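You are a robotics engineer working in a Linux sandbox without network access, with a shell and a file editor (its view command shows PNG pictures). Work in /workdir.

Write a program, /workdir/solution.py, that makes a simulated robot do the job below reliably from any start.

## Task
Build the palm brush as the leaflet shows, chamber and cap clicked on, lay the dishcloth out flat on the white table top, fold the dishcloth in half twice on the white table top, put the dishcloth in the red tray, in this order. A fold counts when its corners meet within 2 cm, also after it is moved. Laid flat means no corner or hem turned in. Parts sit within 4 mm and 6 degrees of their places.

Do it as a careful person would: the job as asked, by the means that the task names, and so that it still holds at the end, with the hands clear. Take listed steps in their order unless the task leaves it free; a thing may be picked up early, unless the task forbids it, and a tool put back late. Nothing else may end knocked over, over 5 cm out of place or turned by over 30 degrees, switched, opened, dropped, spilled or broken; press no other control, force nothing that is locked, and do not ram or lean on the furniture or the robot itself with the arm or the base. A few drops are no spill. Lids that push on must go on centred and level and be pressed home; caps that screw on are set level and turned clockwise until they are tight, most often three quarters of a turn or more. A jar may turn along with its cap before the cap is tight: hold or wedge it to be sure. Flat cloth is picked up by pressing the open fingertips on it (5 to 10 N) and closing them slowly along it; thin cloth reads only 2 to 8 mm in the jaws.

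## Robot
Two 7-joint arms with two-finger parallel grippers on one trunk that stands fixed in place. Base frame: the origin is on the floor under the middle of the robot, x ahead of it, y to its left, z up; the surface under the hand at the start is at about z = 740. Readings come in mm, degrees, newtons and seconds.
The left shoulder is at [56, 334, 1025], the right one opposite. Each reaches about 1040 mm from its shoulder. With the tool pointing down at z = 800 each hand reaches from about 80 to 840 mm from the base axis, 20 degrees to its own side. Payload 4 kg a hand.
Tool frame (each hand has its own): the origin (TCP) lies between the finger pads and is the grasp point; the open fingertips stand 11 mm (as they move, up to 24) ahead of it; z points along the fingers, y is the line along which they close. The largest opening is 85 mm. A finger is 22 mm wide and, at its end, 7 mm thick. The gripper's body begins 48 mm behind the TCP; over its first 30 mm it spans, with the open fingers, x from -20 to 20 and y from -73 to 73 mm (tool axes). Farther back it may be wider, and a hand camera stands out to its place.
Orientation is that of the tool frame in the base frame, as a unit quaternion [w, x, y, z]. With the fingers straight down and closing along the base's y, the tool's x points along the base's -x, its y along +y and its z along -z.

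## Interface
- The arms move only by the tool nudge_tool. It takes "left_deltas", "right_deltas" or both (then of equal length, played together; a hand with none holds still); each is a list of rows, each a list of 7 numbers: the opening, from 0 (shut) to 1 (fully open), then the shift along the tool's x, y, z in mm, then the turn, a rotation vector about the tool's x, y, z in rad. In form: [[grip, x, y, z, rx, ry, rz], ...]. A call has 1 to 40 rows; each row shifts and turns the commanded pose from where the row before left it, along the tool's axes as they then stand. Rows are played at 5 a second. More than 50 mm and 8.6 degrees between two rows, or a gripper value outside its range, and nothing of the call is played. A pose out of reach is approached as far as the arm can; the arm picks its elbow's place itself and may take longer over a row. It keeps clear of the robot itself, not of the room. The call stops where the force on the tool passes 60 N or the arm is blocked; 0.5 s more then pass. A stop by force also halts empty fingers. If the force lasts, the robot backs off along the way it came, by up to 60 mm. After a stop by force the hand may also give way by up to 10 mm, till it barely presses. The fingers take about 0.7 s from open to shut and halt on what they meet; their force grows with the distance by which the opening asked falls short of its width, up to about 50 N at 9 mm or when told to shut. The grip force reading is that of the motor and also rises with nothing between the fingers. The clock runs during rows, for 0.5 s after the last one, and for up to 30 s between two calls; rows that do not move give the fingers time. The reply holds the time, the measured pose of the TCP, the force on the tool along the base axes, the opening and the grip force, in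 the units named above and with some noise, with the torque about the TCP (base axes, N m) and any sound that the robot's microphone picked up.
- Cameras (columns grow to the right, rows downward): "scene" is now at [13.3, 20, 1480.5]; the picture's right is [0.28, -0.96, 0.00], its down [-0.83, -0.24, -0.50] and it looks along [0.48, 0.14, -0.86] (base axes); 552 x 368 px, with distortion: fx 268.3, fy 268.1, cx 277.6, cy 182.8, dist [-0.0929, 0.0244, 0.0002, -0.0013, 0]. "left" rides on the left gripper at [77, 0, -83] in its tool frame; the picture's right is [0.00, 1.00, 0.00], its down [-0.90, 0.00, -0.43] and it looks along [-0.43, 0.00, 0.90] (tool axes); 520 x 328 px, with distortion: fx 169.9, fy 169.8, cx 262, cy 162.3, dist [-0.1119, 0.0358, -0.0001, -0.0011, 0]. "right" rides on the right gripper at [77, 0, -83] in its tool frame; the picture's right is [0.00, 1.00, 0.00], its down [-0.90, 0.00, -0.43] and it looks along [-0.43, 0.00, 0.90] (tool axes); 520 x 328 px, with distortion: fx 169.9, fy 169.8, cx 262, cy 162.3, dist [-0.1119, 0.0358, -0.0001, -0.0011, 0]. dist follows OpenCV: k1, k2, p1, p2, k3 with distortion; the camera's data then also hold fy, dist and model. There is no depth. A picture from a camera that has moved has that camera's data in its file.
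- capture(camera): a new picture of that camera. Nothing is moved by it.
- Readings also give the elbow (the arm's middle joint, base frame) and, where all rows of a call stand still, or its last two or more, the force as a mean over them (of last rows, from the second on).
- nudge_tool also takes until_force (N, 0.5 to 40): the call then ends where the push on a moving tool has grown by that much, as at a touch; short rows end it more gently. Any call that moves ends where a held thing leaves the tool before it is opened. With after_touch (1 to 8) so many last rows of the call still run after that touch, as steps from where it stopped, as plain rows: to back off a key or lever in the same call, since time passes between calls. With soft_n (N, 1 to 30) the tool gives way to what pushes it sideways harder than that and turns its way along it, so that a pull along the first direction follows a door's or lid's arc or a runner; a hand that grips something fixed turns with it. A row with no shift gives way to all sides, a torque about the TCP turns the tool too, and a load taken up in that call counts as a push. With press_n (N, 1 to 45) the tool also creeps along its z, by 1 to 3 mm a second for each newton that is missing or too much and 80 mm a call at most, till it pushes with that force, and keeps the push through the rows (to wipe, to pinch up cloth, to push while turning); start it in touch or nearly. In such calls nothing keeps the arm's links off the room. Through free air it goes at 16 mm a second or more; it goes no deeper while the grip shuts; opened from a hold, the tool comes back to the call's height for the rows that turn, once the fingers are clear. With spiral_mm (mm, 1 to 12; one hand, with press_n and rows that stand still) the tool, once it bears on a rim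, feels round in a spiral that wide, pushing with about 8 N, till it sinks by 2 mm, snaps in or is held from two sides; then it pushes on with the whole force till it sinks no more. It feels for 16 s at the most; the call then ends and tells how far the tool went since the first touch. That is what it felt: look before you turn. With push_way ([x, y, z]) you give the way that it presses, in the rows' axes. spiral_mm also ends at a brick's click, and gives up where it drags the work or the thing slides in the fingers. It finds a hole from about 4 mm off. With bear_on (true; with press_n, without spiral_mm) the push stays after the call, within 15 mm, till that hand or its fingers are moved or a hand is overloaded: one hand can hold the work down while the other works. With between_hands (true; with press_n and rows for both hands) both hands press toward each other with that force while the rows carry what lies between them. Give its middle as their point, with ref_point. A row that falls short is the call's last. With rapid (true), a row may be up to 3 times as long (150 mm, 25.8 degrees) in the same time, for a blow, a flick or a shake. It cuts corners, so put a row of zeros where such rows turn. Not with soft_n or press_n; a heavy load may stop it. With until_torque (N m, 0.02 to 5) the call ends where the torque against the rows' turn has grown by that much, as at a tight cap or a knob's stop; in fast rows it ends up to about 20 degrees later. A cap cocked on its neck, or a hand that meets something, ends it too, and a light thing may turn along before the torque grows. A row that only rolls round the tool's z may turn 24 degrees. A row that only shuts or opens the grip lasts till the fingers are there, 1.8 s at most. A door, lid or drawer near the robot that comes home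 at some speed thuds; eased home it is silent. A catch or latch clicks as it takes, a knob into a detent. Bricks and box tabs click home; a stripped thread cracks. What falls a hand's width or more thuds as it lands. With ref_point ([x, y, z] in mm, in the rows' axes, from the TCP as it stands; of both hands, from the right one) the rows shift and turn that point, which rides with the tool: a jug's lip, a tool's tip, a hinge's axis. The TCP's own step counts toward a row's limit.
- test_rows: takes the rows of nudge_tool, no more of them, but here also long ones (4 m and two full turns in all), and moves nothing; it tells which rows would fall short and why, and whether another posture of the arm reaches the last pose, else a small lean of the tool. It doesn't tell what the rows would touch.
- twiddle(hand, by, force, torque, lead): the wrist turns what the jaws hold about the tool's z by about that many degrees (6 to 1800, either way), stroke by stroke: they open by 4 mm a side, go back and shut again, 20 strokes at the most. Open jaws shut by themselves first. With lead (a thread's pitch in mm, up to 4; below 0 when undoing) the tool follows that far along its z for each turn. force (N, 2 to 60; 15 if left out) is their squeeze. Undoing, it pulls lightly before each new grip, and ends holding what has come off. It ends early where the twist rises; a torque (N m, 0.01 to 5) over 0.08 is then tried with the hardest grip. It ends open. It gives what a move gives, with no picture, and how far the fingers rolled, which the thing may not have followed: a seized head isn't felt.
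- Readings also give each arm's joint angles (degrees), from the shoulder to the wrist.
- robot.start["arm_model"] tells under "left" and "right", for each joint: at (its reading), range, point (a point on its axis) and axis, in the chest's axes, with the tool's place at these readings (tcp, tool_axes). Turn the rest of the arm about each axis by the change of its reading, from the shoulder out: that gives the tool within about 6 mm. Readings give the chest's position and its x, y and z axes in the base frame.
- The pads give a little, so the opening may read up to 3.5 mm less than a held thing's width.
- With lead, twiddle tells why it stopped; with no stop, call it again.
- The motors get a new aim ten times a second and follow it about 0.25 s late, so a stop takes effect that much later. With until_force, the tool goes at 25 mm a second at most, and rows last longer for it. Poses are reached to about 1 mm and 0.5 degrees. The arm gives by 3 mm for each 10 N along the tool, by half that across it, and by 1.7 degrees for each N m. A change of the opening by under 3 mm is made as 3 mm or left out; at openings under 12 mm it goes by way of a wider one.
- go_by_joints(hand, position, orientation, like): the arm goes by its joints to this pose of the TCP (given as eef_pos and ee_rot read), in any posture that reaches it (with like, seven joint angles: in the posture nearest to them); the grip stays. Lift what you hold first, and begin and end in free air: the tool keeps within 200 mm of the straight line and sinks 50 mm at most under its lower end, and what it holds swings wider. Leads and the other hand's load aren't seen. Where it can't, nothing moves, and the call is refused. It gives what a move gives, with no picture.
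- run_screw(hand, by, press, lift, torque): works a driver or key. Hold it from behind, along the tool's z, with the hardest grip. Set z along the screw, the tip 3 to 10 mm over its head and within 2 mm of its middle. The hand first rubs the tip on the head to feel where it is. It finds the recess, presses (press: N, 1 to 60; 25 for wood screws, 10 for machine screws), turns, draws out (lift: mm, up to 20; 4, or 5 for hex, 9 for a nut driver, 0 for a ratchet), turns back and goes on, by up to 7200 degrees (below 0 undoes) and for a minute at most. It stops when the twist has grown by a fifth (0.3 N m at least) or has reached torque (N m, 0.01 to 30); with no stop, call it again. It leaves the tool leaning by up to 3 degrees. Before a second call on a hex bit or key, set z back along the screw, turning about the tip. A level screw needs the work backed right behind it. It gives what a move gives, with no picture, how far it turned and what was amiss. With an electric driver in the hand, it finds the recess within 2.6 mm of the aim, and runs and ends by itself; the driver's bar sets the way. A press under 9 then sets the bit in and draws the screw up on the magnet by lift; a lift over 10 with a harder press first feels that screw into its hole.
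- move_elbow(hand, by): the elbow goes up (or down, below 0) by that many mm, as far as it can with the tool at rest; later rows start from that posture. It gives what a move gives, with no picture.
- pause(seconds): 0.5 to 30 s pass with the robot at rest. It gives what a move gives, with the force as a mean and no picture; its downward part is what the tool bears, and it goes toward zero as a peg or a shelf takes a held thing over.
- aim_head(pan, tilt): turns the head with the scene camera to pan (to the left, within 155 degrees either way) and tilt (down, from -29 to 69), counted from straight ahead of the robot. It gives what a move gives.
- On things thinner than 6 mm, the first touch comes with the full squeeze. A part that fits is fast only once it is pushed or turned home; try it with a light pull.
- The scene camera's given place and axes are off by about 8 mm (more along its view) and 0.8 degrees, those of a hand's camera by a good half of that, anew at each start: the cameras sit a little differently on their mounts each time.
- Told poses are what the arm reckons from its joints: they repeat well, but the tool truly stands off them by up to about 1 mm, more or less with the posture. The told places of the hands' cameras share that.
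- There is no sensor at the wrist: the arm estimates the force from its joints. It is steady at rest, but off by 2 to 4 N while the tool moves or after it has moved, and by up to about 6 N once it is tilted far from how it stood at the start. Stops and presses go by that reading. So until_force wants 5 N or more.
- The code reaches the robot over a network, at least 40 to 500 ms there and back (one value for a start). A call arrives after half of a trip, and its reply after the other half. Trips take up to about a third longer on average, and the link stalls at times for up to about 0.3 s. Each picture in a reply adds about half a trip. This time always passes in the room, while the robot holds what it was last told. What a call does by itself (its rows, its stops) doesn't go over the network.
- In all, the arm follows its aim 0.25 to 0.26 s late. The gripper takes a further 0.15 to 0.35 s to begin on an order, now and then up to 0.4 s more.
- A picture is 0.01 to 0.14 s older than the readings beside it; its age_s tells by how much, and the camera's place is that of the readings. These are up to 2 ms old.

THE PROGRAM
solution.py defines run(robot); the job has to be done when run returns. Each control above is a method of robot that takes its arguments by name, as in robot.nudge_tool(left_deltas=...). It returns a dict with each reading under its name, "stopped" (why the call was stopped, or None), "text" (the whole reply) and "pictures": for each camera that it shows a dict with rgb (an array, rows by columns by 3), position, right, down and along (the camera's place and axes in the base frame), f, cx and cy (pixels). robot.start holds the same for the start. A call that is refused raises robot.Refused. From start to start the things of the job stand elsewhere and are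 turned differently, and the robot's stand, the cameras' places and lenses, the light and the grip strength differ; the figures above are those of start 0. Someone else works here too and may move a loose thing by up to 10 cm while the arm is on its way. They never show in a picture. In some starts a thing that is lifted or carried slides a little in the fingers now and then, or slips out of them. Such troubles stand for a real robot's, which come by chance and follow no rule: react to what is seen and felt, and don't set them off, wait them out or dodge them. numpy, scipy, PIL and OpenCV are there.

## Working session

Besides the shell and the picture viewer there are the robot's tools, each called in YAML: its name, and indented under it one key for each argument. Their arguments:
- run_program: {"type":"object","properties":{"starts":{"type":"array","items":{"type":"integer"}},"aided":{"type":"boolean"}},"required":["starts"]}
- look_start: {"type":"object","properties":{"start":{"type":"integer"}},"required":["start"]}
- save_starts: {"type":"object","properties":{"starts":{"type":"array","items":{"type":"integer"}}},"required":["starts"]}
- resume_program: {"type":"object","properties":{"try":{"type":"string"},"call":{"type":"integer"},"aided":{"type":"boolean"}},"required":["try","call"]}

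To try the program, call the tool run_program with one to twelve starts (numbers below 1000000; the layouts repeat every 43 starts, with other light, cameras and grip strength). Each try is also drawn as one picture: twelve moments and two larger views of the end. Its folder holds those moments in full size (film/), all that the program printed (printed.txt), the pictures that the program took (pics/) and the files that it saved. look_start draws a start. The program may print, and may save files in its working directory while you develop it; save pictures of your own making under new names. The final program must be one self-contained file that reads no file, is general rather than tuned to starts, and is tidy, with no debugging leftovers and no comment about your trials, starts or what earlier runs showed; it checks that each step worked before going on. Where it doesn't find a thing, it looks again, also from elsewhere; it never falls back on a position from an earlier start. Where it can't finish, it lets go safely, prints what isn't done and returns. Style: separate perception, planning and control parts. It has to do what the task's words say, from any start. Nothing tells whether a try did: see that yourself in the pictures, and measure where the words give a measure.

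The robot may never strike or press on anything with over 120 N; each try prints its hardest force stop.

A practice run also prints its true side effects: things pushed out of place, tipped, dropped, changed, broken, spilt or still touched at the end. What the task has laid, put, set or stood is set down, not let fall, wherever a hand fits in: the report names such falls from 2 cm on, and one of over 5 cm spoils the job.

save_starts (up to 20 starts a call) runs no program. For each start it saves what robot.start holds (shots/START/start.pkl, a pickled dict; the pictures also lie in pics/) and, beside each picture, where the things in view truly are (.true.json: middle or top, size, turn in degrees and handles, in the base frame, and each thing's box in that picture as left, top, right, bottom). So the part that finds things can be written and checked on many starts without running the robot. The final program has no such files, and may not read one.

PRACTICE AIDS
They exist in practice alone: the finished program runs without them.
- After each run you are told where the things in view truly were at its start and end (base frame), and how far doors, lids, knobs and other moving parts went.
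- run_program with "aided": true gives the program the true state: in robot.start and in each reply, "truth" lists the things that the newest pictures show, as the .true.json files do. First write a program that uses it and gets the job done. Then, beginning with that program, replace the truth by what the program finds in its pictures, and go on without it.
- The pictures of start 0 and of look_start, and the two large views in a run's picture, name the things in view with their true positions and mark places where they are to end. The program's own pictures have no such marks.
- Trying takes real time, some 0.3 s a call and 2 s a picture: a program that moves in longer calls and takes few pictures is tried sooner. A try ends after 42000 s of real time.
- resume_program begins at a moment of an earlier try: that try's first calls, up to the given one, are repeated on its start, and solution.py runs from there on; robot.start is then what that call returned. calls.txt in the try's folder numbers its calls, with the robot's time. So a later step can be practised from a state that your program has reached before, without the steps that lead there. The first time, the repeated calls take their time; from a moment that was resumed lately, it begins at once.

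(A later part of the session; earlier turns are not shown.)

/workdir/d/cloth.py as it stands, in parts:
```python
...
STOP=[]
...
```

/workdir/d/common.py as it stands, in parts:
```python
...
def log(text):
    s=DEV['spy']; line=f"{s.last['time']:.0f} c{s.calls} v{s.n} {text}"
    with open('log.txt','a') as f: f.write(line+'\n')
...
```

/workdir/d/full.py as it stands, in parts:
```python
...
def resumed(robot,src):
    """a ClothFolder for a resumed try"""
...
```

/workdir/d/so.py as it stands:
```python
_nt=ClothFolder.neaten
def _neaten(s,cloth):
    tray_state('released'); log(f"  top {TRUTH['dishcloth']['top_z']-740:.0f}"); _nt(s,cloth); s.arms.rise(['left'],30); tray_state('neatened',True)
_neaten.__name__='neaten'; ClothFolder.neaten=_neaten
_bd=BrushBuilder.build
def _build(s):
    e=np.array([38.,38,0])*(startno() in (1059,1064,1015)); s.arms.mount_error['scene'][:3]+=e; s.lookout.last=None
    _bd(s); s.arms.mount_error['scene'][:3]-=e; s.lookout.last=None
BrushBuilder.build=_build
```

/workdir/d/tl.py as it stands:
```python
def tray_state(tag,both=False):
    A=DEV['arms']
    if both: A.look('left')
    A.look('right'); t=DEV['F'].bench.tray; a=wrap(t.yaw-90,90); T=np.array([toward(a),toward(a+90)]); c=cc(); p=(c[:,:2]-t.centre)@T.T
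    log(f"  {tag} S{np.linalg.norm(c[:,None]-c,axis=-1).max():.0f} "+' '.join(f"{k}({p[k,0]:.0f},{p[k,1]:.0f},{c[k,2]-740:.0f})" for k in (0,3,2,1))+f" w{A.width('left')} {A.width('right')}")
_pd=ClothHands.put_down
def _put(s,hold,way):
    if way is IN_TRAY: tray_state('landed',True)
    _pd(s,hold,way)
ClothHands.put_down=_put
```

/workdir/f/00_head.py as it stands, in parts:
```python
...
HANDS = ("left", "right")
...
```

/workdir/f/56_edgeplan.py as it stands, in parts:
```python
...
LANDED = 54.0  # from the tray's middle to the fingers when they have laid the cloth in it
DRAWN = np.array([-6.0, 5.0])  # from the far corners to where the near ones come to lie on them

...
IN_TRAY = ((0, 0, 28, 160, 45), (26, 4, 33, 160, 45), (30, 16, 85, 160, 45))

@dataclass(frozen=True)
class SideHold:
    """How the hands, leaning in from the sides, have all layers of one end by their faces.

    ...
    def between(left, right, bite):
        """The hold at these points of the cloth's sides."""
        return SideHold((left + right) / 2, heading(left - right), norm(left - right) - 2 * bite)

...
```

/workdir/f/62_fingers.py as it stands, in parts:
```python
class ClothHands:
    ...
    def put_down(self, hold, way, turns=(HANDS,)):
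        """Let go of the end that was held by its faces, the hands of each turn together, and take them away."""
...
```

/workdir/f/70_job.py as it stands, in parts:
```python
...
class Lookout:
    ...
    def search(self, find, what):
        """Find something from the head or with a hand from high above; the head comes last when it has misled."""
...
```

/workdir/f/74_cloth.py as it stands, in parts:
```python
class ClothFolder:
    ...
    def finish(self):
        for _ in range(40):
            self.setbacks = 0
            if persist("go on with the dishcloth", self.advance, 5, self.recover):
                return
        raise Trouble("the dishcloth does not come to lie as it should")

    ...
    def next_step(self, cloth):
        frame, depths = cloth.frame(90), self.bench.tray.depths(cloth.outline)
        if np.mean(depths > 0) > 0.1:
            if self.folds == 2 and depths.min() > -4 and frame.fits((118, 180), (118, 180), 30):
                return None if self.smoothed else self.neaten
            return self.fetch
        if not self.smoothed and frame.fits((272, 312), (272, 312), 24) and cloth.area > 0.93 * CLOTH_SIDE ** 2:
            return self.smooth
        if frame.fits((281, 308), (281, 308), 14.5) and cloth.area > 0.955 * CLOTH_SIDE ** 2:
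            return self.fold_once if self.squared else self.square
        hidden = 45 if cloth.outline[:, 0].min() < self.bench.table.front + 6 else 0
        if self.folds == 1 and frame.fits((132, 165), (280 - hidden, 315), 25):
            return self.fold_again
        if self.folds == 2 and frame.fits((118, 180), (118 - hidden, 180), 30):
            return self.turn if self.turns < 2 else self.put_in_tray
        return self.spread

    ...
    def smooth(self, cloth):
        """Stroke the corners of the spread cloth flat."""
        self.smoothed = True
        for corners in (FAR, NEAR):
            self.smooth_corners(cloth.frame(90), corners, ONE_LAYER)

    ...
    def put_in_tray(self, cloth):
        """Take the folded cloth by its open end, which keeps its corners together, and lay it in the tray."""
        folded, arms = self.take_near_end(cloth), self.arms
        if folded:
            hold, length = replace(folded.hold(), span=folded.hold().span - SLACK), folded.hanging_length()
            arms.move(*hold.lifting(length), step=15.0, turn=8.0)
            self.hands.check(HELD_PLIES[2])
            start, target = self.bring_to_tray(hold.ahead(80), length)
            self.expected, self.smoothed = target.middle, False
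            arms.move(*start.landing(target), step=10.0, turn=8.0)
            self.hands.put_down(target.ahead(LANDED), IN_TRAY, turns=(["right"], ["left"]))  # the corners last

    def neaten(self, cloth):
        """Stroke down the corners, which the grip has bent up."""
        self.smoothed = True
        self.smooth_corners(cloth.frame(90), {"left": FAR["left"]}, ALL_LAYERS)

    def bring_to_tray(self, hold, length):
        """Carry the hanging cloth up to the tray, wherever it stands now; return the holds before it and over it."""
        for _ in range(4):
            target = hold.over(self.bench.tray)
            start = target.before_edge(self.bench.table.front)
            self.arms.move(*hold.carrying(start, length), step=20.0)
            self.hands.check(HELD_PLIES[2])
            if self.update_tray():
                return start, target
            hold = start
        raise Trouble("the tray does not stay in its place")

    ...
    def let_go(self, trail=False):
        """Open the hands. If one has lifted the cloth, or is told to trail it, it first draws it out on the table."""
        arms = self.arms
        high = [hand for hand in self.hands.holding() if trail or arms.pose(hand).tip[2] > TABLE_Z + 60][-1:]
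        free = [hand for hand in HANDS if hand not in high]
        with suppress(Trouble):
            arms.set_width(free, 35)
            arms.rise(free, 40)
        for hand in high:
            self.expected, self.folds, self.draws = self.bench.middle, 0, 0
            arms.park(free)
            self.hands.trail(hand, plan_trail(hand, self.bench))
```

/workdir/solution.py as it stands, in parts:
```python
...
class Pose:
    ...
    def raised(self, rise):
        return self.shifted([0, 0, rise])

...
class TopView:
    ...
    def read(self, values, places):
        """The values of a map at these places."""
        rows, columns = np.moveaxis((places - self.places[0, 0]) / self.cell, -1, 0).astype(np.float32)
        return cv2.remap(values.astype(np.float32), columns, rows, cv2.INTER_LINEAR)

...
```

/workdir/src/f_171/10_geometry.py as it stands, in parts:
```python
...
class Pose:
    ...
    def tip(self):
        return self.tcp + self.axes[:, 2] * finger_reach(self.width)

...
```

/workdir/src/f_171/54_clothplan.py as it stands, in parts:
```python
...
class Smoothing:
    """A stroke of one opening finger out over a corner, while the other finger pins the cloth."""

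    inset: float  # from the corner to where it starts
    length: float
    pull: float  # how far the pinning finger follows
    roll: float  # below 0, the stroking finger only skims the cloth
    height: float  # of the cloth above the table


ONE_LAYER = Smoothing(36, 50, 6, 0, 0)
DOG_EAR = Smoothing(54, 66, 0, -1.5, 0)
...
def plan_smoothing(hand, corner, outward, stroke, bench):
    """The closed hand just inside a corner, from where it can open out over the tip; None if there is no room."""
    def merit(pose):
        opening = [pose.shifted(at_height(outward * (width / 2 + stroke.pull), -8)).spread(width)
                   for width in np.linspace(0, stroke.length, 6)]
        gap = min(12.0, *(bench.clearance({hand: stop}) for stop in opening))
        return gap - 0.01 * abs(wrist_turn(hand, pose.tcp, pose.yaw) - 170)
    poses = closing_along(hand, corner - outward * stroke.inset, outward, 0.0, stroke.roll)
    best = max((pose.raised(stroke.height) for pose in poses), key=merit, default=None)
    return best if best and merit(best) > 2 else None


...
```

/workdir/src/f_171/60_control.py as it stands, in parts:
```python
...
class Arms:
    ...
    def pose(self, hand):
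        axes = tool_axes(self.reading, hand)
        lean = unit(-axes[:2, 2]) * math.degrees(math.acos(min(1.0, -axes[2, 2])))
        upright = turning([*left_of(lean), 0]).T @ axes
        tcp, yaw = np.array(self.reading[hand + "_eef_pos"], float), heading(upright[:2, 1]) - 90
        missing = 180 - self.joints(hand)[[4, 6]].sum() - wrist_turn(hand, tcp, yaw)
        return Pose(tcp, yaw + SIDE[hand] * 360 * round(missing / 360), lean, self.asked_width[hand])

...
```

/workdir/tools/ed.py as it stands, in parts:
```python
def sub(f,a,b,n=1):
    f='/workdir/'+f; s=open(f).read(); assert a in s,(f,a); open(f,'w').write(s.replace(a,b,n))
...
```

```bash
cd /workdir && sed -i 's/def _put(s,hold,way):/def _put(s,hold,way,**k):/; s/    _pd(s,hold,way)/    _pd(s,hold,way,**k)/' d/tl.py; for s in 1015 1059 1064; do echo == $s; grep -v "push calls\|by joints\|heard" runs/175_start$s/log.txt | sed '/BRUSH/q' | cut -c1-130; done
```

```text
== 1015
54 c27 v14 fit the drain grid: the drain grid is not where it was seen
63 c31 v16 fit the drain grid: the drain grid is not where it was seen
118 c63 v24 The drain grid is in place.
128 c67 v26 fit the bristle head: the bristle head is not where it was seen
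138 c71 v28 fit the bristle head: the bristle head is not where it was seen
170 c88 v33 fit the bristle head: the drip dish is not where it was seen
252 c129 v43 The bristle head is in place.
261 c133 v45 fit the soap chamber: the soap chamber is not where it was seen
271 c137 v47 fit the soap chamber: the soap chamber is not where it was seen
300 c152 v51   ! ['stopped in row 3 (left hand): the held thing left the tool; the commanded pose is now the measured one']
305 c155 v52 fit the soap chamber: the bristle head is not where it was seen
351 c180 v59 fit the soap chamber: the bristle head is not where it was seen
385 c194 v63 fit the soap chamber: the soap chamber is not where it was seen
412 c204 v67 fit the soap chamber: the soap chamber is not where it was seen
459 c227 v74 fit the soap chamber: the bristle head is not where it was seen
514 c255 v82 fit the soap chamber: the bristle head is not where it was seen
524 c259 v82 Giving up: could not fit the soap chamber. Not done: build the palm brush, lay the dishcloth flat, fold it twice, put
== 1059
62 c27 v14 fit the drain grid: the drain grid is not where it was seen
72 c31 v16 fit the drain grid: the drain grid is not where it was seen
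119 c56 v22 The drain grid is in place.
129 c60 v24 fit the bristle head: the bristle head is not where it was seen
141 c64 v26 fit the bristle head: the bristle head is not where it was seen
191 c89 v32 The bristle head is in place.
201 c93 v34 fit the soap chamber: the soap chamber is not where it was seen
212 c97 v36 fit the soap chamber: the soap chamber is not where it was seen
246 c112 v40 fit the soap chamber: the fingers missed the soap chamber
317 c147 v46 The soap chamber is in place.
326 c151 v48 fit the push cap: the push cap is not where it was seen
336 c155 v50 fit the push cap: the push cap is not where it was seen
397 c188 v56 The push cap is in place.
416 c200 v57 check the brush: the brush stood 2.7 mm off the middle
427 c207 v61   table err 0.0 -6.1
427 c207 v61 BRUSH [(0.0, 756, 0), (0.0, 756, 0), (1.0, 782, 0), (1.0, 812, 0), (1.0, 835, 0)]
== 1064
60 c29 v14 fit the drain grid: the drain grid is not where it was seen
68 c33 v16 fit the drain grid: the drain grid is not where it was seen
107 c59 v22 The drain grid is in place.
114 c63 v24 fit the bristle head: the bristle head is not where it was seen
121 c67 v26 fit the bristle head: the bristle head is not where it was seen
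162 c93 v32 The bristle head is in place.
169 c97 v34 fit the soap chamber: the soap chamber is not where it was seen
176 c101 v36 fit the soap chamber: the soap chamber is not where it was seen
229 c134 v42 The soap chamber is in place.
238 c138 v44 fit the push cap: the push cap is not where it was seen
246 c142 v46 fit the push cap: the push cap is not where it was seen
310 c178 v53 The push cap is in place.
325 c190 v54 check the brush: the brush stood 2.5 mm off the middle
336 c197 v58   table err -0.2 -5.6
336 c197 v58 BRUSH [(0.0, 756, 0), (0.0, 756, 0), (2.2, 782, 0), (2.2, 812, 0), (2.2, 835, 0)]
```

```bash
cd /workdir && for s in 1056 1057 1058 1060 1025 1050 1038 1059 1064; do echo == $s; grep "SPREAD\|landed" runs/175_start$s/log.txt | cut -d' ' -f4- | sed 's/.*\(turn\|put_in_tray\).*SPREAD/\1/' | sed -n '1p;$!{h;d};x;p;x;p' | cut -c1-150; done
```

```text
== 1056
SEEN 0.26 top 23 SPREAD 12 c0(0,0,z1) c3(-5,-2,z5) c2(-7,-1,z8) c1(-9,2,z9) | a0.24 [145,143,148,145] [1,3,2,3] turn
SEEN 0.27 top 17 SPREAD 14 c0(0,0,z1) c3(5,1,z5) c1(11,0,z9) c2(7,1,z9) | a0.24 [145,145,147,146] [2,2,2,6] put_in_tray
SEEN 0.26 top 17 SPREAD 16 c0(0,0,z-3) c3(4,2,z4) c2(6,2,z8) c1(10,1,z9) | a0.21 [144,124,142,125] [2,2,0,0] put_in_tray
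== 1057
SEEN 0.28 top 20 SPREAD 10 c0(0,0,z1) c2(-6,-8,z3) c3(2,-2,z3) c1(-3,-5,z5) | a0.25 [156,152,149,140] [2,12,4,1] turn
SEEN 0.26 top 19 SPREAD 10 c0(0,0,z1) c3(-2,2,z3) c2(6,8,z4) c1(5,7,z5) | a0.25 [146,138,159,153] [3,1,2,14] put_in_tray
SEEN 0.26 top 18 SPREAD 13 c0(0,0,z-5) c3(-2,2,z-1) c2(5,9,z3) c1(3,8,z4) | a0.21 [145,118,153,130] [3,1,1,0] put_in_tray
== 1058
SEEN 0.25 top 21 SPREAD 9 c0(0,0,z1) c3(0,-3,z3) c2(5,3,z5) c1(4,3,z9) | a0.26 [153,152,154,149] [6,3,3,6] turn
SEEN 0.26 top 19 SPREAD 9 c0(0,0,z1) c3(1,3,z3) c2(-6,-2,z5) c1(-2,-1,z8) | a0.26 [148,151,151,154] [1,6,2,2] put_in_tray
SEEN 0.26 top 19 SPREAD 10 c0(0,0,z-3) c2(-6,-3,z0) c3(0,3,z0) c1(-4,-1,z6) | a0.22 [150,131,148,133] [2,7,0,1] put_in_tray
== 1060
SEEN 0.26 top 18 SPREAD 13 c0(0,0,z1) c3(-1,-3,z2) c2(-9,-9,z4) c1(-9,-6,z8) | a0.25 [157,147,150,152] [9,12,5,2] turn
SEEN 0.27 top 18 SPREAD 15 c0(0,0,z1) c3(0,4,z2) c2(10,10,z4) c1(11,7,z8) | a0.25 [148,152,155,144] [4,2,8,7] put_in_tray
SEEN 0.26 top 18 SPREAD 17 c0(0,0,z-3) c3(0,4,z1) c2(10,10,z4) c1(11,7,z8) | a0.21 [148,132,151,121] [4,3,0,0] put_in_tray
== 1025
SEEN 0.25 top 17 SPREAD 9 c0(0,0,z1) c3(0,-1,z3) c2(-3,0,z4) c1(-4,-1,z9) | a0.24 [146,155,148,142] [1,2,7,2] turn
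SEEN 0.26 top 17 SPREAD 12 c0(0,0,z1) c3(0,3,z3) c2(3,2,z4) c1(6,4,z10) | a0.25 [145,140,146,152] [3,1,1,2] put_in_tray
SEEN 0.26 top 17 SPREAD 16 c0(0,0,z-6) c3(-1,2,z-1) c2(1,2,z2) c1(4,3,z9) | a0.21 [146,120,149,130] [4,1,0,3] put_in_tray
== 1050
SEEN 0.26 top 21 SPREAD 12 c0(0,0,z1) c2(0,4,z5) c3(-2,-2,z5) c1(-7,5,z10) | a0.24 [148,146,145,148] [2,5,2,2] turn
SEEN 0.26 top 14 SPREAD 11 c0(0,0,z-7) c2(-3,-4,z-3) c3(0,2,z-2) c1(3,-1,z4) | a0.20 [147,123,145,115] [2,2,0,0] put_in_tray
SEEN 0.26 top 14 SPREAD 11 c0(0,0,z-5) c2(-2,-5,z0) c3(1,2,z0) c1(4,-1,z5) | a0.20 [150,125,143,120] [3,5,0,0] put_in_tray
== 1038
SEEN 0.28 top 22 SPREAD 14 c0(0,0,z2) c3(-1,-1,z3) c2(-8,-7,z6) c1(-11,-7,z8) | a0.24 [158,145,146,153] [9,12,3,3] turn
SEEN 0.27 top 18 SPREAD 16 c0(0,0,z1) c3(1,1,z3) c2(9,8,z5) c1(12,8,z8) | a0.24 [144,149,153,148] [5,1,7,7] put_in_tray
SEEN 0.26 top 18 SPREAD 16 c0(0,0,z-2) c3(0,1,z2) c2(8,8,z5) c1(10,7,z8) | a0.21 [143,131,152,122] [2,2,0,0] put_in_tray
== 1059
SEEN 0.27 top 20 SPREAD 9 c0(0,0,z1) c3(1,-3,z3) c2(-5,-4,z4) c1(-4,-1,z9) | a0.24 [145,144,147,144] [0,2,4,3] turn
SEEN 0.26 top 17 SPREAD 10 c0(0,0,z1) c3(0,3,z3) c2(6,4,z4) c1(6,2,z9) | a0.25 [147,141,148,150] [3,0,0,4] put_in_tray
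SEEN 0.27 top 17 SPREAD 16 c0(0,0,z-8) c3(-2,2,z-2) c2(2,4,z2) c1(3,3,z7) | a0.21 [145,120,146,127] [9,1,0,3] put_in_tray
== 1064
SEEN 0.26 top 21 SPREAD 10 c0(0,0,z1) c2(-6,-7,z4) c3(0,-2,z4) c1(-5,-4,z9) | a0.24 [147,155,148,143] [1,4,6,3] turn
SEEN 0.27 top 19 SPREAD 13 c0(0,0,z1) c3(0,3,z4) c2(6,8,z5) c1(9,7,z8) | a0.25 [147,139,148,155] [4,1,1,4] put_in_tray
SEEN 0.26 top 19 SPREAD 16 c0(0,0,z-6) c3(-2,2,z-1) c2(4,8,z3) c1(6,7,z7) | a0.21 [145,118,147,132] [4,0,0,4] put_in_tray
```

```bash
cd /workdir && cat > tools/bias.py <<'P'
import re,glob,numpy as np,sys,collections
np.set_printoptions(precision=1,suppress=True,linewidth=200)
R=collections.defaultdict(list)
def parse(l):
    m=re.findall(r'c(\d)\((-?\d+),(-?\d+),z(-?\d+)\)',l); return {int(k):np.array([x,y,z],float) for k,x,y,z in m}
for f in sorted(glob.glob('runs/*_start*/log.txt')):
    run=int(f.split('/')[1].split('_')[0])
    if run<int(sys.argv[1]): continue
    L=[l for l in open(f) if 'SPREAD' in l]
    t=[l for l in L if l.rstrip().endswith('turn')]; p=[l for l in L if l.rstrip().endswith('put_in_tray')]
    if not t or not p: continue
    a,b=parse(t[0]),parse(p[0])
    if len(a)<4 or len(b)<4: continue
    o=list(b); lo,hi=o[0],o[-1]
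    if (lo-hi)%2==0: hi=[k for k in o[::-1] if (k-lo)%2][0]
    bot=[lo,(hi+2)%4]; top=[hi,(lo+2)%4]
    d=lambda c:(c[top[0]]+c[top[1]]-c[bot[0]]-c[bot[1]])[:2]/2
    R[run].append([*d(a),*-d(b),int(re.search(r'SPREAD (\d+)',t[0])[1])])
for r,v in R.items():
    v=np.array(v); print(r,len(v),v.mean(0),v.std(0),v[:,4].max())
v=np.vstack([v for r,v in R.items() if r>=137]); print(len(v),v.mean(0),v.std(0)); print(np.sort(v[:,2])); print(np.sort(v[:,3]))
P
python tools/bias.py 133
```

```text
133 9 [-0.4  4.7 -1.3  3.7  9.4] [2.6 3.5 2.9 3.8 2.3] 13.0
137 10 [-2.4  2.5 -3.   1.8  9.7] [3.  3.6 3.3 3.6 2.8] 17.0
138 2 [-2.8 -4.  -0.8 -4.5 18.5] [2.2 7.5 0.8 7.5 7.5] 26.0
142 3 [-4.3 -4.7 -5.5 -5.  11.3] [1.9 1.2 1.4 1.1 3.4] 16.0
150 10 [-3.9 -3.1 -5.4 -4.  11.4] [4.3 4.2 4.2 4.1 4.5] 21.0
156 1 [-3.   3.5 -4.5  2.  22. ] [0. 0. 0. 0. 0.] 22.0
157 8 [-2.2 -1.4 -3.4 -2.9 12.1] [4.3 6.8 4.9 6.8 5.7] 26.0
166 1 [  0.5   4.  -11.5 -12.5  12. ] [0. 0. 0. 0. 0.] 12.0
175 9 [-4.5 -1.3 -5.4 -2.3 10.9] [3.7 4.3 4.3 4.4 1.8] 14.0
44 [-3.2 -1.  -4.4 -2.3 11.6] [3.8 5.3 4.2 5.5 4.7]
[-12.  -11.5 -11.  -10.5 -10.5 -10.   -8.5  -8.   -7.5  -7.5  -7.5  -6.5  -6.5  -6.5  -6.   -6.   -6.   -6.   -6.   -5.5  -5.   -4.5  -4.5  -4.5  -4.5  -4.5  -4.5  -4.5  -4.   -4.   -2.   -2.   -1.5
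  -1.5  -1.   -0.5  -0.   -0.    1.    1.5   1.5   3.5   4.5   5.5]
[-19.  -12.5 -12.5 -12.   -8.   -7.5  -7.   -6.5  -6.5  -6.5  -6.   -6.   -5.5  -5.5  -4.5  -4.   -4.   -3.5  -2.   -1.5  -1.5  -1.5  -1.5  -1.   -0.5  -0.   -0.   -0.   -0.    1.    1.    1.    1.
   1.5   2.    2.5   2.5   2.5   3.    3.    3.    5.5   5.5  10.5]
```

```bash
cd /workdir && cat > d/rm.py <<'P'
def run(robot):
    F=resumed(robot,175); F.folds,F.turns,F.smoothed=2,2,False; A=F.arms
    A.asked_width={h:0.0 for h in HANDS}
    l,r=(A.pose(h).tip[:2] for h in HANDS); hold=SideHold.between(l,r,0)
    STOP.extend(['fetch','spread'])
    F.hands.put_down(hold,IN_TRAY,turns=(['right'],['left']))
    try: F.finish()
    except Done: pass
P
./mk cloth full stat tl so rm; for s in 1056 1057 1058 1060 1025 1050 1038 1059 1064; do echo $s $(tail -1 runs/175_start$s/calls.txt | cut -c1-60); done
```

```text
1056 301 546.2 s nudge_tool
1057 301 583.2 s nudge_tool
1058 292 517.9 s nudge_tool
1060 280 507.5 s nudge_tool
1025 309 635.2 s nudge_tool
1050 284 562.1 s nudge_tool
1038 280 549.3 s nudge_tool
1059 354 790.0 s nudge_tool
1064 366 703.5 s nudge_tool
```

resume_program:
  try: "175_start1060"
  call: 280
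  aided: true

```text
start 1060: the program ran to its end; ended at 556 s after 29 calls; force stops 0; side effects: none; picture: runs/176_start1060/film.png
truly, at the start (base frame, mm): drip dish middle [637.0, -67.0, 756.0], turned 14.0 degrees; drain grid middle [523.0, 165.0, 748.0], turned 19.0 degrees; bristle head middle [608.0, 277.0, 758.0], turned -106.0 degrees; soap chamber middle [610.0, 161.0, 759.0], turned -139.0 degrees; push cap middle [601.0, 68.0, 750.0], turned 54.0 degrees; dishcloth middle [580.0, -323.0, 759.0], its own corners [[555.0, -284.0, 741.0], [541.0, -373.0, 741.0], [669.0, -435.0, 742.0], [643.0, -210.0, 741.0]], 33% lying open; white table top top [610.0, 150.0, 740.0], turned 90.0 degrees; set tray top [337.0, 40.0, 744.0], turned -95.0 degrees; sandal soap middle [455.0, 315.0, 749.0], turned -81.0 degrees; rose soap middle [370.0, 315.0, 749.0], turned -95.0 degrees; red tray middle [337.0, 40.0, 754.0], turned -95.0 degrees; sampler box right back ear middle [511.0, 414.0, 741.0], turned to 0.0 degrees (shut 90.0, open 0.0); sampler box right side middle [422.0, 414.0, 741.0], turned to -0.0 degrees (shut 90.0, open 0.0); sampler box right lid wing middle [598.0, 425.0, 741.0], turned to 0.0 degrees (shut 90.0, open 0.0); sampler box right front ear middle [332.0, 414.0, 741.0], turned to -0.0 degrees (shut 90.0, open 0.0); brush leaflet middle [850.0, -30.0, 873.0], turned -91.0 degrees
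truly, at the end (base frame, mm): drip dish middle [637.0, -68.0, 756.0], turned 14.0 degrees; bristle head middle [636.0, -69.0, 782.0], turned -142.0 degrees; soap chamber middle [636.0, -69.0, 812.0], turned -156.0 degrees; push cap middle [636.0, -69.0, 835.0], turned 43.0 degrees; dishcloth middle [343.0, 34.0, 748.0], its own corners [[411.0, 102.0, 750.0], [409.0, 112.0, 745.0], [407.0, 111.0, 747.0], [414.0, 104.0, 748.0]], 25% lying open; white table top top [610.0, 150.0, 740.0], turned 90.0 degrees; set tray top [337.0, 40.0, 744.0], turned -95.0 degrees; red tray middle [337.0, 40.0, 754.0], turned -95.0 degrees; rose soap middle [370.0, 315.0, 749.0], turned -95.0 degrees; sandal soap middle [455.0, 315.0, 749.0], turned -81.0 degrees; sampler box right front ear middle [332.0, 414.0, 741.0], turned to -0.0 degrees (shut 90.0, open 0.0); sampler box right side middle [422.0, 414.0, 741.0], turned to -0.0 degrees (shut 90.0, open 0.0); sampler box right back ear middle [511.0, 414.0, 741.0], turned to 0.0 degrees (shut 90.0, open 0.0); sampler box front wall middle [333.0, 520.0, 741.0], turned to -0.0 degrees (shut 90.0, open 0.0); sampler box wall top middle [305.0, 520.0, 741.0], turned to -0.0 degrees (shut 90.0, open 0.0); sampler box inner wall middle [277.0, 520.0, 741.0], turned to -0.0 degrees (shut 90.0, open 0.0)
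truly, parts that move: sampler box right back ear turns from 90 (shut) to 0 (open) degrees: 0 at the start, 0 to 0 on the way, 0 at the end; sampler box right side turns from 90 (shut) to 0 (open) degrees: -0 at the start, -0 to -0 on the way, -0 at the end; sampler box right lid wing turns from 90 (shut) to 0 (open) degrees: 0 at the start, 0 to 0 on the way, 0 at the end; sampler box right front ear turns from 90 (shut) to 0 (open) degrees: -0 at the start, -0 to -0 on the way, -0 at the end; sampler box left side turns from 90 (shut) to 0 (open) degrees: -0 at the start, -0 to -0 on the way, -0 at the end; sampler box left front ear turns from 90 (shut) to 0 (open) degrees: -0 at the start, -0 to -0 on the way, -0 at the end; sampler box front wall turns from 90 (shut) to 0 (open) degrees: -0 at the start, -0 to -0 on the way, -0 at the end; sampler box wall top turns from 90 (shut) to 0 (open) degrees: -0 at the start, -0 to -0 on the way, -0 at the end
```

resume_program:
  try: "175_start1038"
  call: 280
  aided: true

```text
start 1038: the program ran to its end; ended at 600 s after 29 calls; force stops 0; side effects: none; picture: runs/177_start1038/film.png
truly, at the start (base frame, mm): drip dish middle [670.0, 124.0, 756.0], turned -28.0 degrees; drain grid middle [777.0, 288.0, 748.0], turned 8.0 degrees; bristle head middle [672.0, 340.0, 758.0], turned 23.0 degrees; soap chamber middle [653.0, 22.0, 759.0], turned -91.0 degrees; push cap middle [701.0, 224.0, 750.0], turned 121.0 degrees; dishcloth middle [645.0, -237.0, 761.0], its own corners [[599.0, -199.0, 741.0], [610.0, -298.0, 741.0], [732.0, -310.0, 741.0], [660.0, -114.0, 741.0]], 33% lying open; white table top top [710.0, 200.0, 740.0], turned 90.0 degrees; set tray top [446.0,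 104.0, 744.0], turned -85.0 degrees; rose soap middle [470.0, 365.0, 749.0], turned -95.0 degrees; sandal soap middle [555.0, 365.0, 749.0], turned -81.0 degrees; red tray middle [446.0, 104.0, 754.0], turned -85.0 degrees; sampler box right side middle [522.0, 464.0, 741.0], turned to -0.0 degrees (shut 90.0, open 0.0); sampler box right front ear middle [432.0, 464.0, 741.0], turned to -0.0 degrees (shut 90.0, open 0.0); sampler box right back ear middle [611.0, 464.0, 741.0], turned to 0.0 degrees (shut 90.0, open 0.0); sampler box right lid wing middle [698.0, 475.0, 741.0], turned to 0.0 degrees (shut 90.0, open 0.0)
truly, at the end (base frame, mm): drip dish middle [670.0, 124.0, 756.0], turned -28.0 degrees; drain grid middle [671.0, 123.0, 756.0], turned 115.0 degrees; bristle head middle [670.0, 123.0, 782.0], turned 124.0 degrees; soap chamber middle [670.0, 123.0, 812.0], turned -82.0 degrees; push cap middle [670.0, 123.0, 835.0], turned 25.0 degrees; dishcloth middle [445.0, 102.0, 748.0], its own corners [[503.0, 180.0, 749.0], [497.0, 188.0, 745.0], [497.0, 186.0, 747.0], [506.0, 181.0, 747.0]], 26% lying open; white table top top [710.0, 200.0, 740.0], turned 90.0 degrees; set tray top [446.0, 104.0, 744.0], turned -85.0 degrees; rose soap middle [470.0, 365.0, 749.0], turned -95.0 degrees; red tray middle [446.0, 104.0, 754.0], turned -85.0 degrees; sandal soap middle [555.0, 365.0, 749.0], turned -81.0 degrees; sampler box right front ear middle [432.0, 464.0, 741.0], turned to -0.0 degrees (shut 90.0, open 0.0); sampler box right side middle [522.0, 464.0, 741.0], turned to -0.0 degrees (shut 90.0, open 0.0); sampler box right back ear middle [611.0, 464.0, 741.0], turned to 0.0 degrees (shut 90.0, open 0.0); sampler box front wall middle [433.0, 570.0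, 741.0], turned to -0.0 degrees (shut 90.0, open 0.0); sampler box wall top middle [405.0, 570.0, 741.0], turned to -0.0 degrees (shut 90.0, open 0.0)
truly, parts that move: sampler box right side turns from 90 (shut) to 0 (open) degrees: -0 at the start, -0 to -0 on the way, -0 at the end; sampler box right front ear turns from 90 (shut) to 0 (open) degrees: -0 at the start, -0 to -0 on the way, -0 at the end; sampler box right back ear turns from 90 (shut) to 0 (open) degrees: 0 at the start, 0 to 0 on the way, 0 at the end; sampler box right lid wing turns from 90 (shut) to 0 (open) degrees: 0 at the start, 0 to 0 on the way, 0 at the end; sampler box inner wall turns from 90 (shut) to 0 (open) degrees: -0 at the start, -0 to -0 on the way, -0 at the end; sampler box wall top turns from 90 (shut) to 0 (open) degrees: -0 at the start, -0 to -0 on the way, -0 at the end; sampler box front wall turns from 90 (shut) to 0 (open) degrees: -0 at the start, -0 to -0 on the way, -0 at the end; sampler box left front ear turns from 90 (shut) to 0 (open) degrees: -0 at the start, -0 to -0 on the way, -0 at the end
```

resume_program:
  try: "175_start1057"
  call: 301
  aided: true

```text
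start 1057: the program ran to its end; ended at 630 s after 28 calls; force stops 0; side effects: none; picture: runs/178_start1057/film.png
truly, at the start (base frame, mm): drip dish middle [630.0, 40.0, 756.0], turned -74.0 degrees; drain grid middle [651.0, 238.0, 748.0], turned -43.0 degrees; bristle head middle [504.0, 68.0, 758.0], turned -110.0 degrees; soap chamber middle [547.0, 168.0, 759.0], turned -127.0 degrees; push cap middle [491.0, -38.0, 750.0], turned 128.0 degrees; dishcloth middle [565.0, -282.0, 761.0], its own corners [[509.0, -242.0, 741.0], [536.0, -343.0, 746.0], [641.0, -319.0, 741.0], [569.0, -166.0, 741.0]], 28% lying open; white table top top [610.0, 150.0, 740.0], turned 90.0 degrees; set tray top [336.0, 57.0, 744.0], turned -86.0 degrees; sandal soap middle [455.0, 315.0, 749.0], turned -81.0 degrees; sampler box right back ear middle [511.0, 414.0, 741.0], turned to 0.0 degrees (shut 90.0, open 0.0); sampler box right lid wing middle [598.0, 425.0, 741.0], turned to 0.0 degrees (shut 90.0, open 0.0); rose soap middle [370.0, 315.0, 749.0], turned -95.0 degrees; sampler box right side middle [422.0, 414.0, 741.0], turned to -0.0 degrees (shut 90.0, open 0.0); sampler box lid middle [595.0, 520.0, 741.0], turned to -0.0 degrees (shut 90.0, open 0.0); sampler box back wall middle [511.0, 520.0, 741.0], turned to -0.0 degrees (shut 90.0, open 0.0); sampler box right front ear middle [332.0, 414.0, 741.0], turned to -0.0 degrees (shut 90.0, open 0.0)
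truly, at the end (base frame, mm): drip dish middle [630.0, 39.0, 756.0], turned -74.0 degrees; drain grid middle [629.0, 39.0, 756.0], turned 46.0 degrees; bristle head middle [630.0, 40.0, 782.0], turned -105.0 degrees; soap chamber middle [630.0, 40.0, 812.0], turned -133.0 degrees; push cap middle [630.0, 40.0, 835.0], turned 130.0 degrees; dishcloth middle [339.0, 49.0, 748.0], its own corners [[399.0, 124.0, 750.0], [398.0, 134.0, 745.0], [394.0, 130.0, 747.0], [403.0, 121.0, 748.0]], 26% lying open; white table top top [610.0, 150.0, 740.0], turned 90.0 degrees; set tray top [335.0, 61.0, 744.0], turned -86.0 degrees; red tray middle [335.0, 61.0, 754.0], turned -86.0 degrees; rose soap middle [370.0, 315.0, 749.0], turned -95.0 degrees; sandal soap middle [455.0, 315.0, 749.0], turned -81.0 degrees; sampler box right front ear middle [332.0, 414.0, 741.0], turned to -0.0 degrees (shut 90.0, open 0.0); sampler box right side middle [422.0, 414.0, 741.0], turned to -0.0 degrees (shut 90.0, open 0.0); sampler box right back ear middle [511.0, 414.0, 741.0], turned to 0.0 degrees (shut 90.0, open 0.0); sampler box front wall middle [333.0, 520.0, 741.0], turned to -0.0 degrees (shut 90.0, open 0.0); sampler box wall top middle [305.0, 520.0, 741.0], turned to -0.0 degrees (shut 90.0, open 0.0)
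truly, parts that move: sampler box right back ear turns from 90 (shut) to 0 (open) degrees: 0 at the start, 0 to 0 on the way, 0 at the end; sampler box right lid wing turns from 90 (shut) to 0 (open) degrees: 0 at the start, 0 to 0 on the way, 0 at the end; sampler box right side turns from 90 (shut) to 0 (open) degrees: -0 at the start, -0 to -0 on the way, -0 at the end; sampler box lid turns from 90 (shut) to 0 (open) degrees: -0 at the start, -0 to -0 on the way, -0 at the end; sampler box back wall turns from 90 (shut) to 0 (open) degrees: -0 at the start, -0 to -0 on the way, -0 at the end; sampler box right front ear turns from 90 (shut) to 0 (open) degrees: -0 at the start, -0 to -0 on the way, -0 at the end; sampler box left side turns from 90 (shut) to 0 (open) degrees: -0 at the start, -0 to -0 on the way, -0 at the end; sampler box left front ear turns from 90 (shut) to 0 (open) degrees: -0 at the start, -0 to -0 on the way, -0 at the end
```

resume_program:
  try: "175_start1050"
  call: 284
  aided: true

```text
start 1050: the program ran to its end; ended at 609 s after 28 calls; force stops 0; side effects: none; picture: runs/179_start1050/film.png
truly, at the start (base frame, mm): drip dish middle [522.0, 57.0, 756.0], turned 26.0 degrees; drain grid middle [664.0, 95.0, 748.0], turned -6.0 degrees; bristle head middle [565.0, 299.0, 758.0], turned 40.0 degrees; soap chamber middle [681.0, -78.0, 759.0], turned -55.0 degrees; push cap middle [575.0, 177.0, 750.0], turned 73.0 degrees; dishcloth middle [598.0, -283.0, 761.0], its own corners [[552.0, -252.0, 741.0], [571.0, -349.0, 741.0], [671.0, -359.0, 741.0], [627.0, -143.0, 741.0]], 36% lying open; white table top top [610.0, 150.0, 740.0], turned 90.0 degrees; set tray top [354.0, -2.0, 744.0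], turned -89.0 degrees; sandal soap middle [455.0, 315.0, 749.0], turned -81.0 degrees; rose soap middle [370.0, 315.0, 749.0], turned -95.0 degrees; red tray middle [354.0, -2.0, 754.0], turned -89.0 degrees; sampler box right back ear middle [511.0, 414.0, 741.0], turned to 0.0 degrees (shut 90.0, open 0.0); sampler box right side middle [422.0, 414.0, 741.0], turned to -0.0 degrees (shut 90.0, open 0.0); sampler box right lid wing middle [598.0, 425.0, 741.0], turned to 0.0 degrees (shut 90.0, open 0.0); sampler box right front ear middle [332.0, 414.0, 741.0], turned to -0.0 degrees (shut 90.0, open 0.0); brush leaflet middle [862.0, -49.0, 873.0], turned -98.0 degrees
truly, at the end (base frame, mm): drip dish middle [522.0, 58.0, 756.0], turned 25.0 degrees; drain grid middle [522.0, 58.0, 756.0], turned 82.0 degrees; bristle head middle [521.0, 57.0, 782.0], turned 13.0 degrees; soap chamber middle [521.0, 57.0, 812.0], turned -35.0 degrees; push cap middle [521.0, 57.0, 835.0], turned 61.0 degrees; dishcloth middle [367.0, 8.0, 748.0], its own corners [[436.0, 79.0, 749.0], [434.0, 80.0, 745.0], [439.0, 75.0, 746.0], [437.0, 78.0, 747.0]], 24% lying open; white table top top [610.0, 150.0, 740.0], turned 90.0 degrees; set tray top [354.0, -2.0, 744.0], turned -89.0 degrees; red tray middle [354.0, -2.0, 754.0], turned -89.0 degrees; rose soap middle [370.0, 315.0, 749.0], turned -95.0 degrees; sandal soap middle [455.0, 315.0, 749.0], turned -81.0 degrees; sampler box right front ear middle [332.0, 414.0, 741.0], turned to -0.0 degrees (shut 90.0, open 0.0); sampler box right side middle [422.0, 414.0, 741.0], turned to -0.0 degrees (shut 90.0, open 0.0); sampler box right back ear middle [511.0, 414.0, 741.0], turned to 0.0 degrees (shut 90.0, open 0.0); sampler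 box right lid wing middle [598.0, 425.0, 741.0], turned to 0.0 degrees (shut 90.0, open 0.0); sampler box front wall middle [333.0, 520.0, 741.0], turned to -0.0 degrees (shut 90.0, open 0.0)
truly, parts that move: sampler box right back ear turns from 90 (shut) to 0 (open) degrees: 0 at the start, 0 to 0 on the way, 0 at the end; sampler box right side turns from 90 (shut) to 0 (open) degrees: -0 at the start, -0 to -0 on the way, -0 at the end; sampler box right lid wing turns from 90 (shut) to 0 (open) degrees: 0 at the start, 0 to 0 on the way, 0 at the end; sampler box right front ear turns from 90 (shut) to 0 (open) degrees: -0 at the start, -0 to -0 on the way, -0 at the end; sampler box left side turns from 90 (shut) to 0 (open) degrees: -0 at the start, -0 to -0 on the way, -0 at the end; sampler box left front ear turns from 90 (shut) to 0 (open) degrees: -0 at the start, -0 to -0 on the way, -0 at the end; sampler box front wall turns from 90 (shut) to 0 (open) degrees: -0 at the start, -0 to -0 on the way, -0 at the end; sampler box wall top turns from 90 (shut) to 0 (open) degrees: -0 at the start, -0 to -0 on the way, -0 at the end
```

resume_program:
  try: "175_start1058"
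  call: 292
  aided: true

```text
start 1058: the program ran to its end; ended at 558 s after 28 calls; force stops 0; side effects: none; picture: runs/180_start1058/film.png
truly, at the start (base frame, mm): drip dish middle [713.0, -61.0, 756.0], turned 73.0 degrees; drain grid middle [721.0, 154.0, 748.0], turned -48.0 degrees; bristle head middle [586.0, 106.0, 758.0], turned 47.0 degrees; soap chamber middle [686.0, 34.0, 759.0], turned 94.0 degrees; push cap middle [579.0, -6.0, 750.0], turned -152.0 degrees; dishcloth middle [640.0, -312.0, 758.0], its own corners [[597.0, -284.0, 741.0], [600.0, -374.0, 741.0], [710.0, -378.0, 741.0], [631.0, -215.0, 741.0]], 32% lying open; white table top top [660.0, 100.0, 740.0], turned 90.0 degrees; set tray top [408.0, -65.0, 744.0], turned -95.0 degrees; sandal soap middle [505.0, 265.0, 749.0], turned -81.0 degrees; rose soap middle [420.0, 265.0, 749.0], turned -95.0 degrees; sampler box right side middle [472.0, 364.0, 741.0], turned to -0.0 degrees (shut 90.0, open 0.0); sampler box right back ear middle [561.0, 364.0, 741.0], turned to 0.0 degrees (shut 90.0, open 0.0); sampler box right front ear middle [382.0, 364.0, 741.0], turned to -0.0 degrees (shut 90.0, open 0.0); sampler box right lid wing middle [648.0, 375.0, 741.0], turned to 0.0 degrees (shut 90.0, open 0.0); red tray middle [408.0, -65.0, 754.0], turned -95.0 degrees; sampler box middle [472.0, 470.0, 741.0], turned -90.0 degrees
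truly, at the end (base frame, mm): drip dish middle [714.0, -61.0, 756.0], turned 73.0 degrees; drain grid middle [715.0, -60.0, 756.0], turned -76.0 degrees; bristle head middle [714.0, -62.0, 782.0], turned 26.0 degrees; soap chamber middle [714.0, -62.0, 812.0], turned 96.0 degrees; push cap middle [714.0, -62.0, 835.0], turned -149.0 degrees; dishcloth middle [416.0, -66.0, 748.0], its own corners [[487.0, 2.0, 750.0], [494.0, 1.0, 745.0], [492.0, -2.0, 747.0], [487.0, 0.0, 748.0]], 26% lying open; white table top top [660.0, 100.0, 740.0], turned 90.0 degrees; set tray top [408.0, -65.0, 744.0], turned -95.0 degrees; red tray middle [408.0, -65.0, 754.0], turned -95.0 degrees; rose soap middle [420.0, 265.0, 749.0], turned -95.0 degrees; sandal soap middle [505.0, 265.0, 749.0], turned -81.0 degrees; sampler box right front ear middle [382.0, 364.0, 741.0], turned to -0.0 degrees (shut 90.0, open 0.0); sampler box right side middle [472.0, 364.0, 741.0], turned to -0.0 degrees (shut 90.0, open 0.0); sampler box right back ear middle [561.0, 364.0, 741.0], turned to 0.0 degrees (shut 90.0, open 0.0); sampler box right lid wing middle [648.0, 375.0, 741.0], turned to 0.0 degrees (shut 90.0, open 0.0); sampler box front wall middle [383.0, 470.0, 741.0], turned to -0.0 degrees (shut 90.0, open 0.0)
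truly, parts that move: sampler box right side turns from 90 (shut) to 0 (open) degrees: -0 at the start, -0 to -0 on the way, -0 at the end; sampler box right back ear turns from 90 (shut) to 0 (open) degrees: 0 at the start, 0 to 0 on the way, 0 at the end; sampler box right front ear turns from 90 (shut) to 0 (open) degrees: -0 at the start, -0 to -0 on the way, -0 at the end; sampler box right lid wing turns from 90 (shut) to 0 (open) degrees: 0 at the start, 0 to 0 on the way, 0 at the end; sampler box left front ear turns from 90 (shut) to 0 (open) degrees: -0 at the start, -0 to -0 on the way, -0 at the end; sampler box left side turns from 90 (shut) to 0 (open) degrees: -0 at the start, -0 to -0 on the way, -0 at the end; sampler box front wall turns from 90 (shut) to 0 (open) degrees: -0 at the start, -0 to -0 on the way, -0 at the end; sampler box wall top turns from 90 (shut) to 0 (open) degrees: -0 at the start, -0 to -0 on the way, -0 at the end
```

```bash
cd /workdir && for d in runs/17[6-9]_* runs/180_*; do echo $d; grep "landed\|released\|neatened\|  top\|!" $d/log.txt | cut -d' ' -f4- | cut -c1-120; done
```

```text
runs/176_start1060
  landed S20 0(58,46,39) 3(52,53,41) 2(43,58,41) 1(42,58,40) w4.0 4.8
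  released S13 0(65,60,10) 3(68,65,7) 2(61,71,7) 1(63,72,5) w0.0 0.0
  top 25
  neatened S11 0(69,66,10) 3(72,69,8) 2(64,75,7) 1(66,76,5) w39.5 84.7
runs/177_start1038
  landed S21 0(56,47,40) 3(50,54,41) 2(40,59,41) 1(39,59,40) w4.0 4.0
  released S13 0(64,64,9) 3(64,67,7) 2(57,72,7) 1(58,74,5) w0.0 0.0
  top 26
  neatened S12 0(65,69,9) 3(69,69,7) 2(60,75,7) 1(60,77,5) w40.1 85.1
runs/178_start1057
  landed S16 0(58,45,43) 3(57,45,42) 2(44,53,42) 1(45,55,44) w4.1 4.3
  released S15 0(67,57,9) 3(70,55,8) 2(63,66,7) 1(68,69,5) w0.0 0.0
  top 24
  neatened S14 0(70,61,10) 3(74,58,8) 2(65,67,7) 1(70,71,5) w40.0 84.8
runs/179_start1050
  landed S10 0(60,47,44) 3(56,48,42) 2(58,44,38) 1(52,51,41) w4.3 4.3
  released S7 0(70,63,9) 3(70,62,7) 2(74,60,6) 1(70,66,5) w0.0 0.0
  top 22
  neatened S7 0(84,79,9) 3(84,78,7) 2(86,75,6) 1(82,80,5) w40.1 85.2
runs/180_start1058
  landed S7 0(52,54,44) 3(46,55,40) 2(51,56,41) 1(49,59,42) w4.3 4.3
  released S9 0(68,71,10) 3(67,73,8) 2(73,71,7) 1(74,73,5) w0.0 0.0
  top 20
  neatened S9 0(72,76,10) 3(72,74,8) 2(78,73,7) 1(79,76,5) w40.2 85.0
```

```bash
cd /workdir; python - <<'P'
import re,glob
out=[]
for f in sorted(glob.glob('/workdir/runs/*_start*/log.txt')):
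    run=int(f.split('/')[3].split('_')[0])
    if run<133: continue
    L=[l for l in open(f) if 'SPREAD' in l]
    for a,b in zip(L,L[1:]):
        if a.rstrip().endswith('neaten'):
            z=lambda l:max(map(int,re.findall(r',z(-?\d+)\)',l))); s=lambda l:int(re.search(r'SPREAD (\d+)',l)[1])
            out.append((z(a),s(a),z(b),s(b),f.split('/')[3].replace('_start','/')))
print(len(out)); print(' '.join(f"z{a}:{b}>z{c}:{d}" +(f"[{n}]" if a>13 else '') for a,b,c,d,n in sorted(out)))
P
```

```text
47
z8:7>z9:10 z8:8>z8:8 z8:19>z8:20 z9:6>z9:5 z9:6>z9:7 z9:6>z10:6 z9:7>z9:7 z9:8>z9:7 z9:9>z9:9 z9:10>z9:9 z9:10>z9:9 z9:10>z9:10 z9:12>z9:9 z9:13>z9:12 z9:14>z9:13 z9:15>z9:15 z9:15>z10:14 z9:19>z9:15 z10:5>z9:4 z10:5>z10:5 z10:6>z9:5 z10:7>z10:6 z10:9>z10:9 z10:9>z10:9 z10:10>z10:8 z10:10>z10:10 z10:12>z9:13 z10:13>z8:12 z10:13>z10:11 z11:7>z9:6 z11:7>z11:6 z11:8>z10:6 z11:8>z10:10 z11:9>z12:8 z11:10>z9:11 z11:18>z11:16 z12:9>z10:6 z12:12>z11:13 z12:13>z11:12 z12:13>z13:10 z13:18>z14:17 z13:26>z15:25 z15:16>z14:12[166/1021] z16:27>z16:24[142/120] z18:14>z10:9[150/156] z19:17>z18:14[156/134] z21:16>z14:11[137/104]
```

```bash
cd /workdir && python - <<'P'
import sys; sys.path.insert(0,'tools')
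from ed import *
sub('f/54_clothplan.py',"    height: float  # of the cloth above the table\n","")
between('f/54_clothplan.py',"ONE_LAYER = ","\n\n@dataclass","CURL = Smoothing(36, 50, 6, 0)\nDOG_EAR = Smoothing(54, 66, 0, -1.5)\n")
sub('f/54_clothplan.py',"max((pose.raised(stroke.height) for pose in poses), key=merit, default=None)","max(poses, key=merit, default=None)")
sub('f/74_cloth.py',"ONE_LAYER","CURL")
sub('f/74_cloth.py',"return None if self.smoothed else self.neaten","return None")
between('f/74_cloth.py',"    def neaten(","    def bring_to_tray","")
sub('f/74_cloth.py',"self.expected, self.smoothed = target.middle, False","self.expected = target.middle")
sub('f/74_cloth.py',"            self.expected, self.folds, self.draws = self.bench.middle, 0, 0\n","            self.expected, self.folds = self.bench.middle, 0\n            self.draws, self.smoothed, self.squared = 0, False, False\n")
sub('f/56_edgeplan.py',"np.array([-6.0, 5.0])","np.array([-4.5, 8.0])")
P
./mk; sed -n 84,100p f/54_clothplan.py; python -m pyflakes solution.py 2>&1 | head; python - <<'P'
import re,ast
s=open('/workdir/solution.py').read(); t=ast.parse(s)
names=[n.name for n in ast.walk(t) if isinstance(n,(ast.FunctionDef,ast.ClassDef))]+[x.id for n in t.body if isinstance(n,ast.Assign) for x in ast.walk(n.targets[0]) if isinstance(x,ast.Name)]
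print('unused',[n for n in set(names) if len(re.findall(r'\b'+n+r'\b',s))<2], 'maxlen',max(map(len,s.split('\n'))), 'open(' in s, 'truth' in s.lower())
P
rm -rf src/f_181; cp -r f src/f_181; cp solution.py src/solution_181.py
```

```text
@dataclass(frozen=True)
class Smoothing:
    """A stroke of one opening finger out over a corner, while the other finger pins the cloth."""

    inset: float  # from the corner to where it starts
    length: float
    pull: float  # how far the pinning finger follows
    roll: float  # below 0, the stroking finger only skims the cloth


CURL = Smoothing(36, 50, 6, 0)
DOG_EAR = Smoothing(54, 66, 0, -1.5)


@dataclass(frozen=True)
class Stroke:
python3.13: No module named pyflakes
unused [] maxlen 120 False False
```

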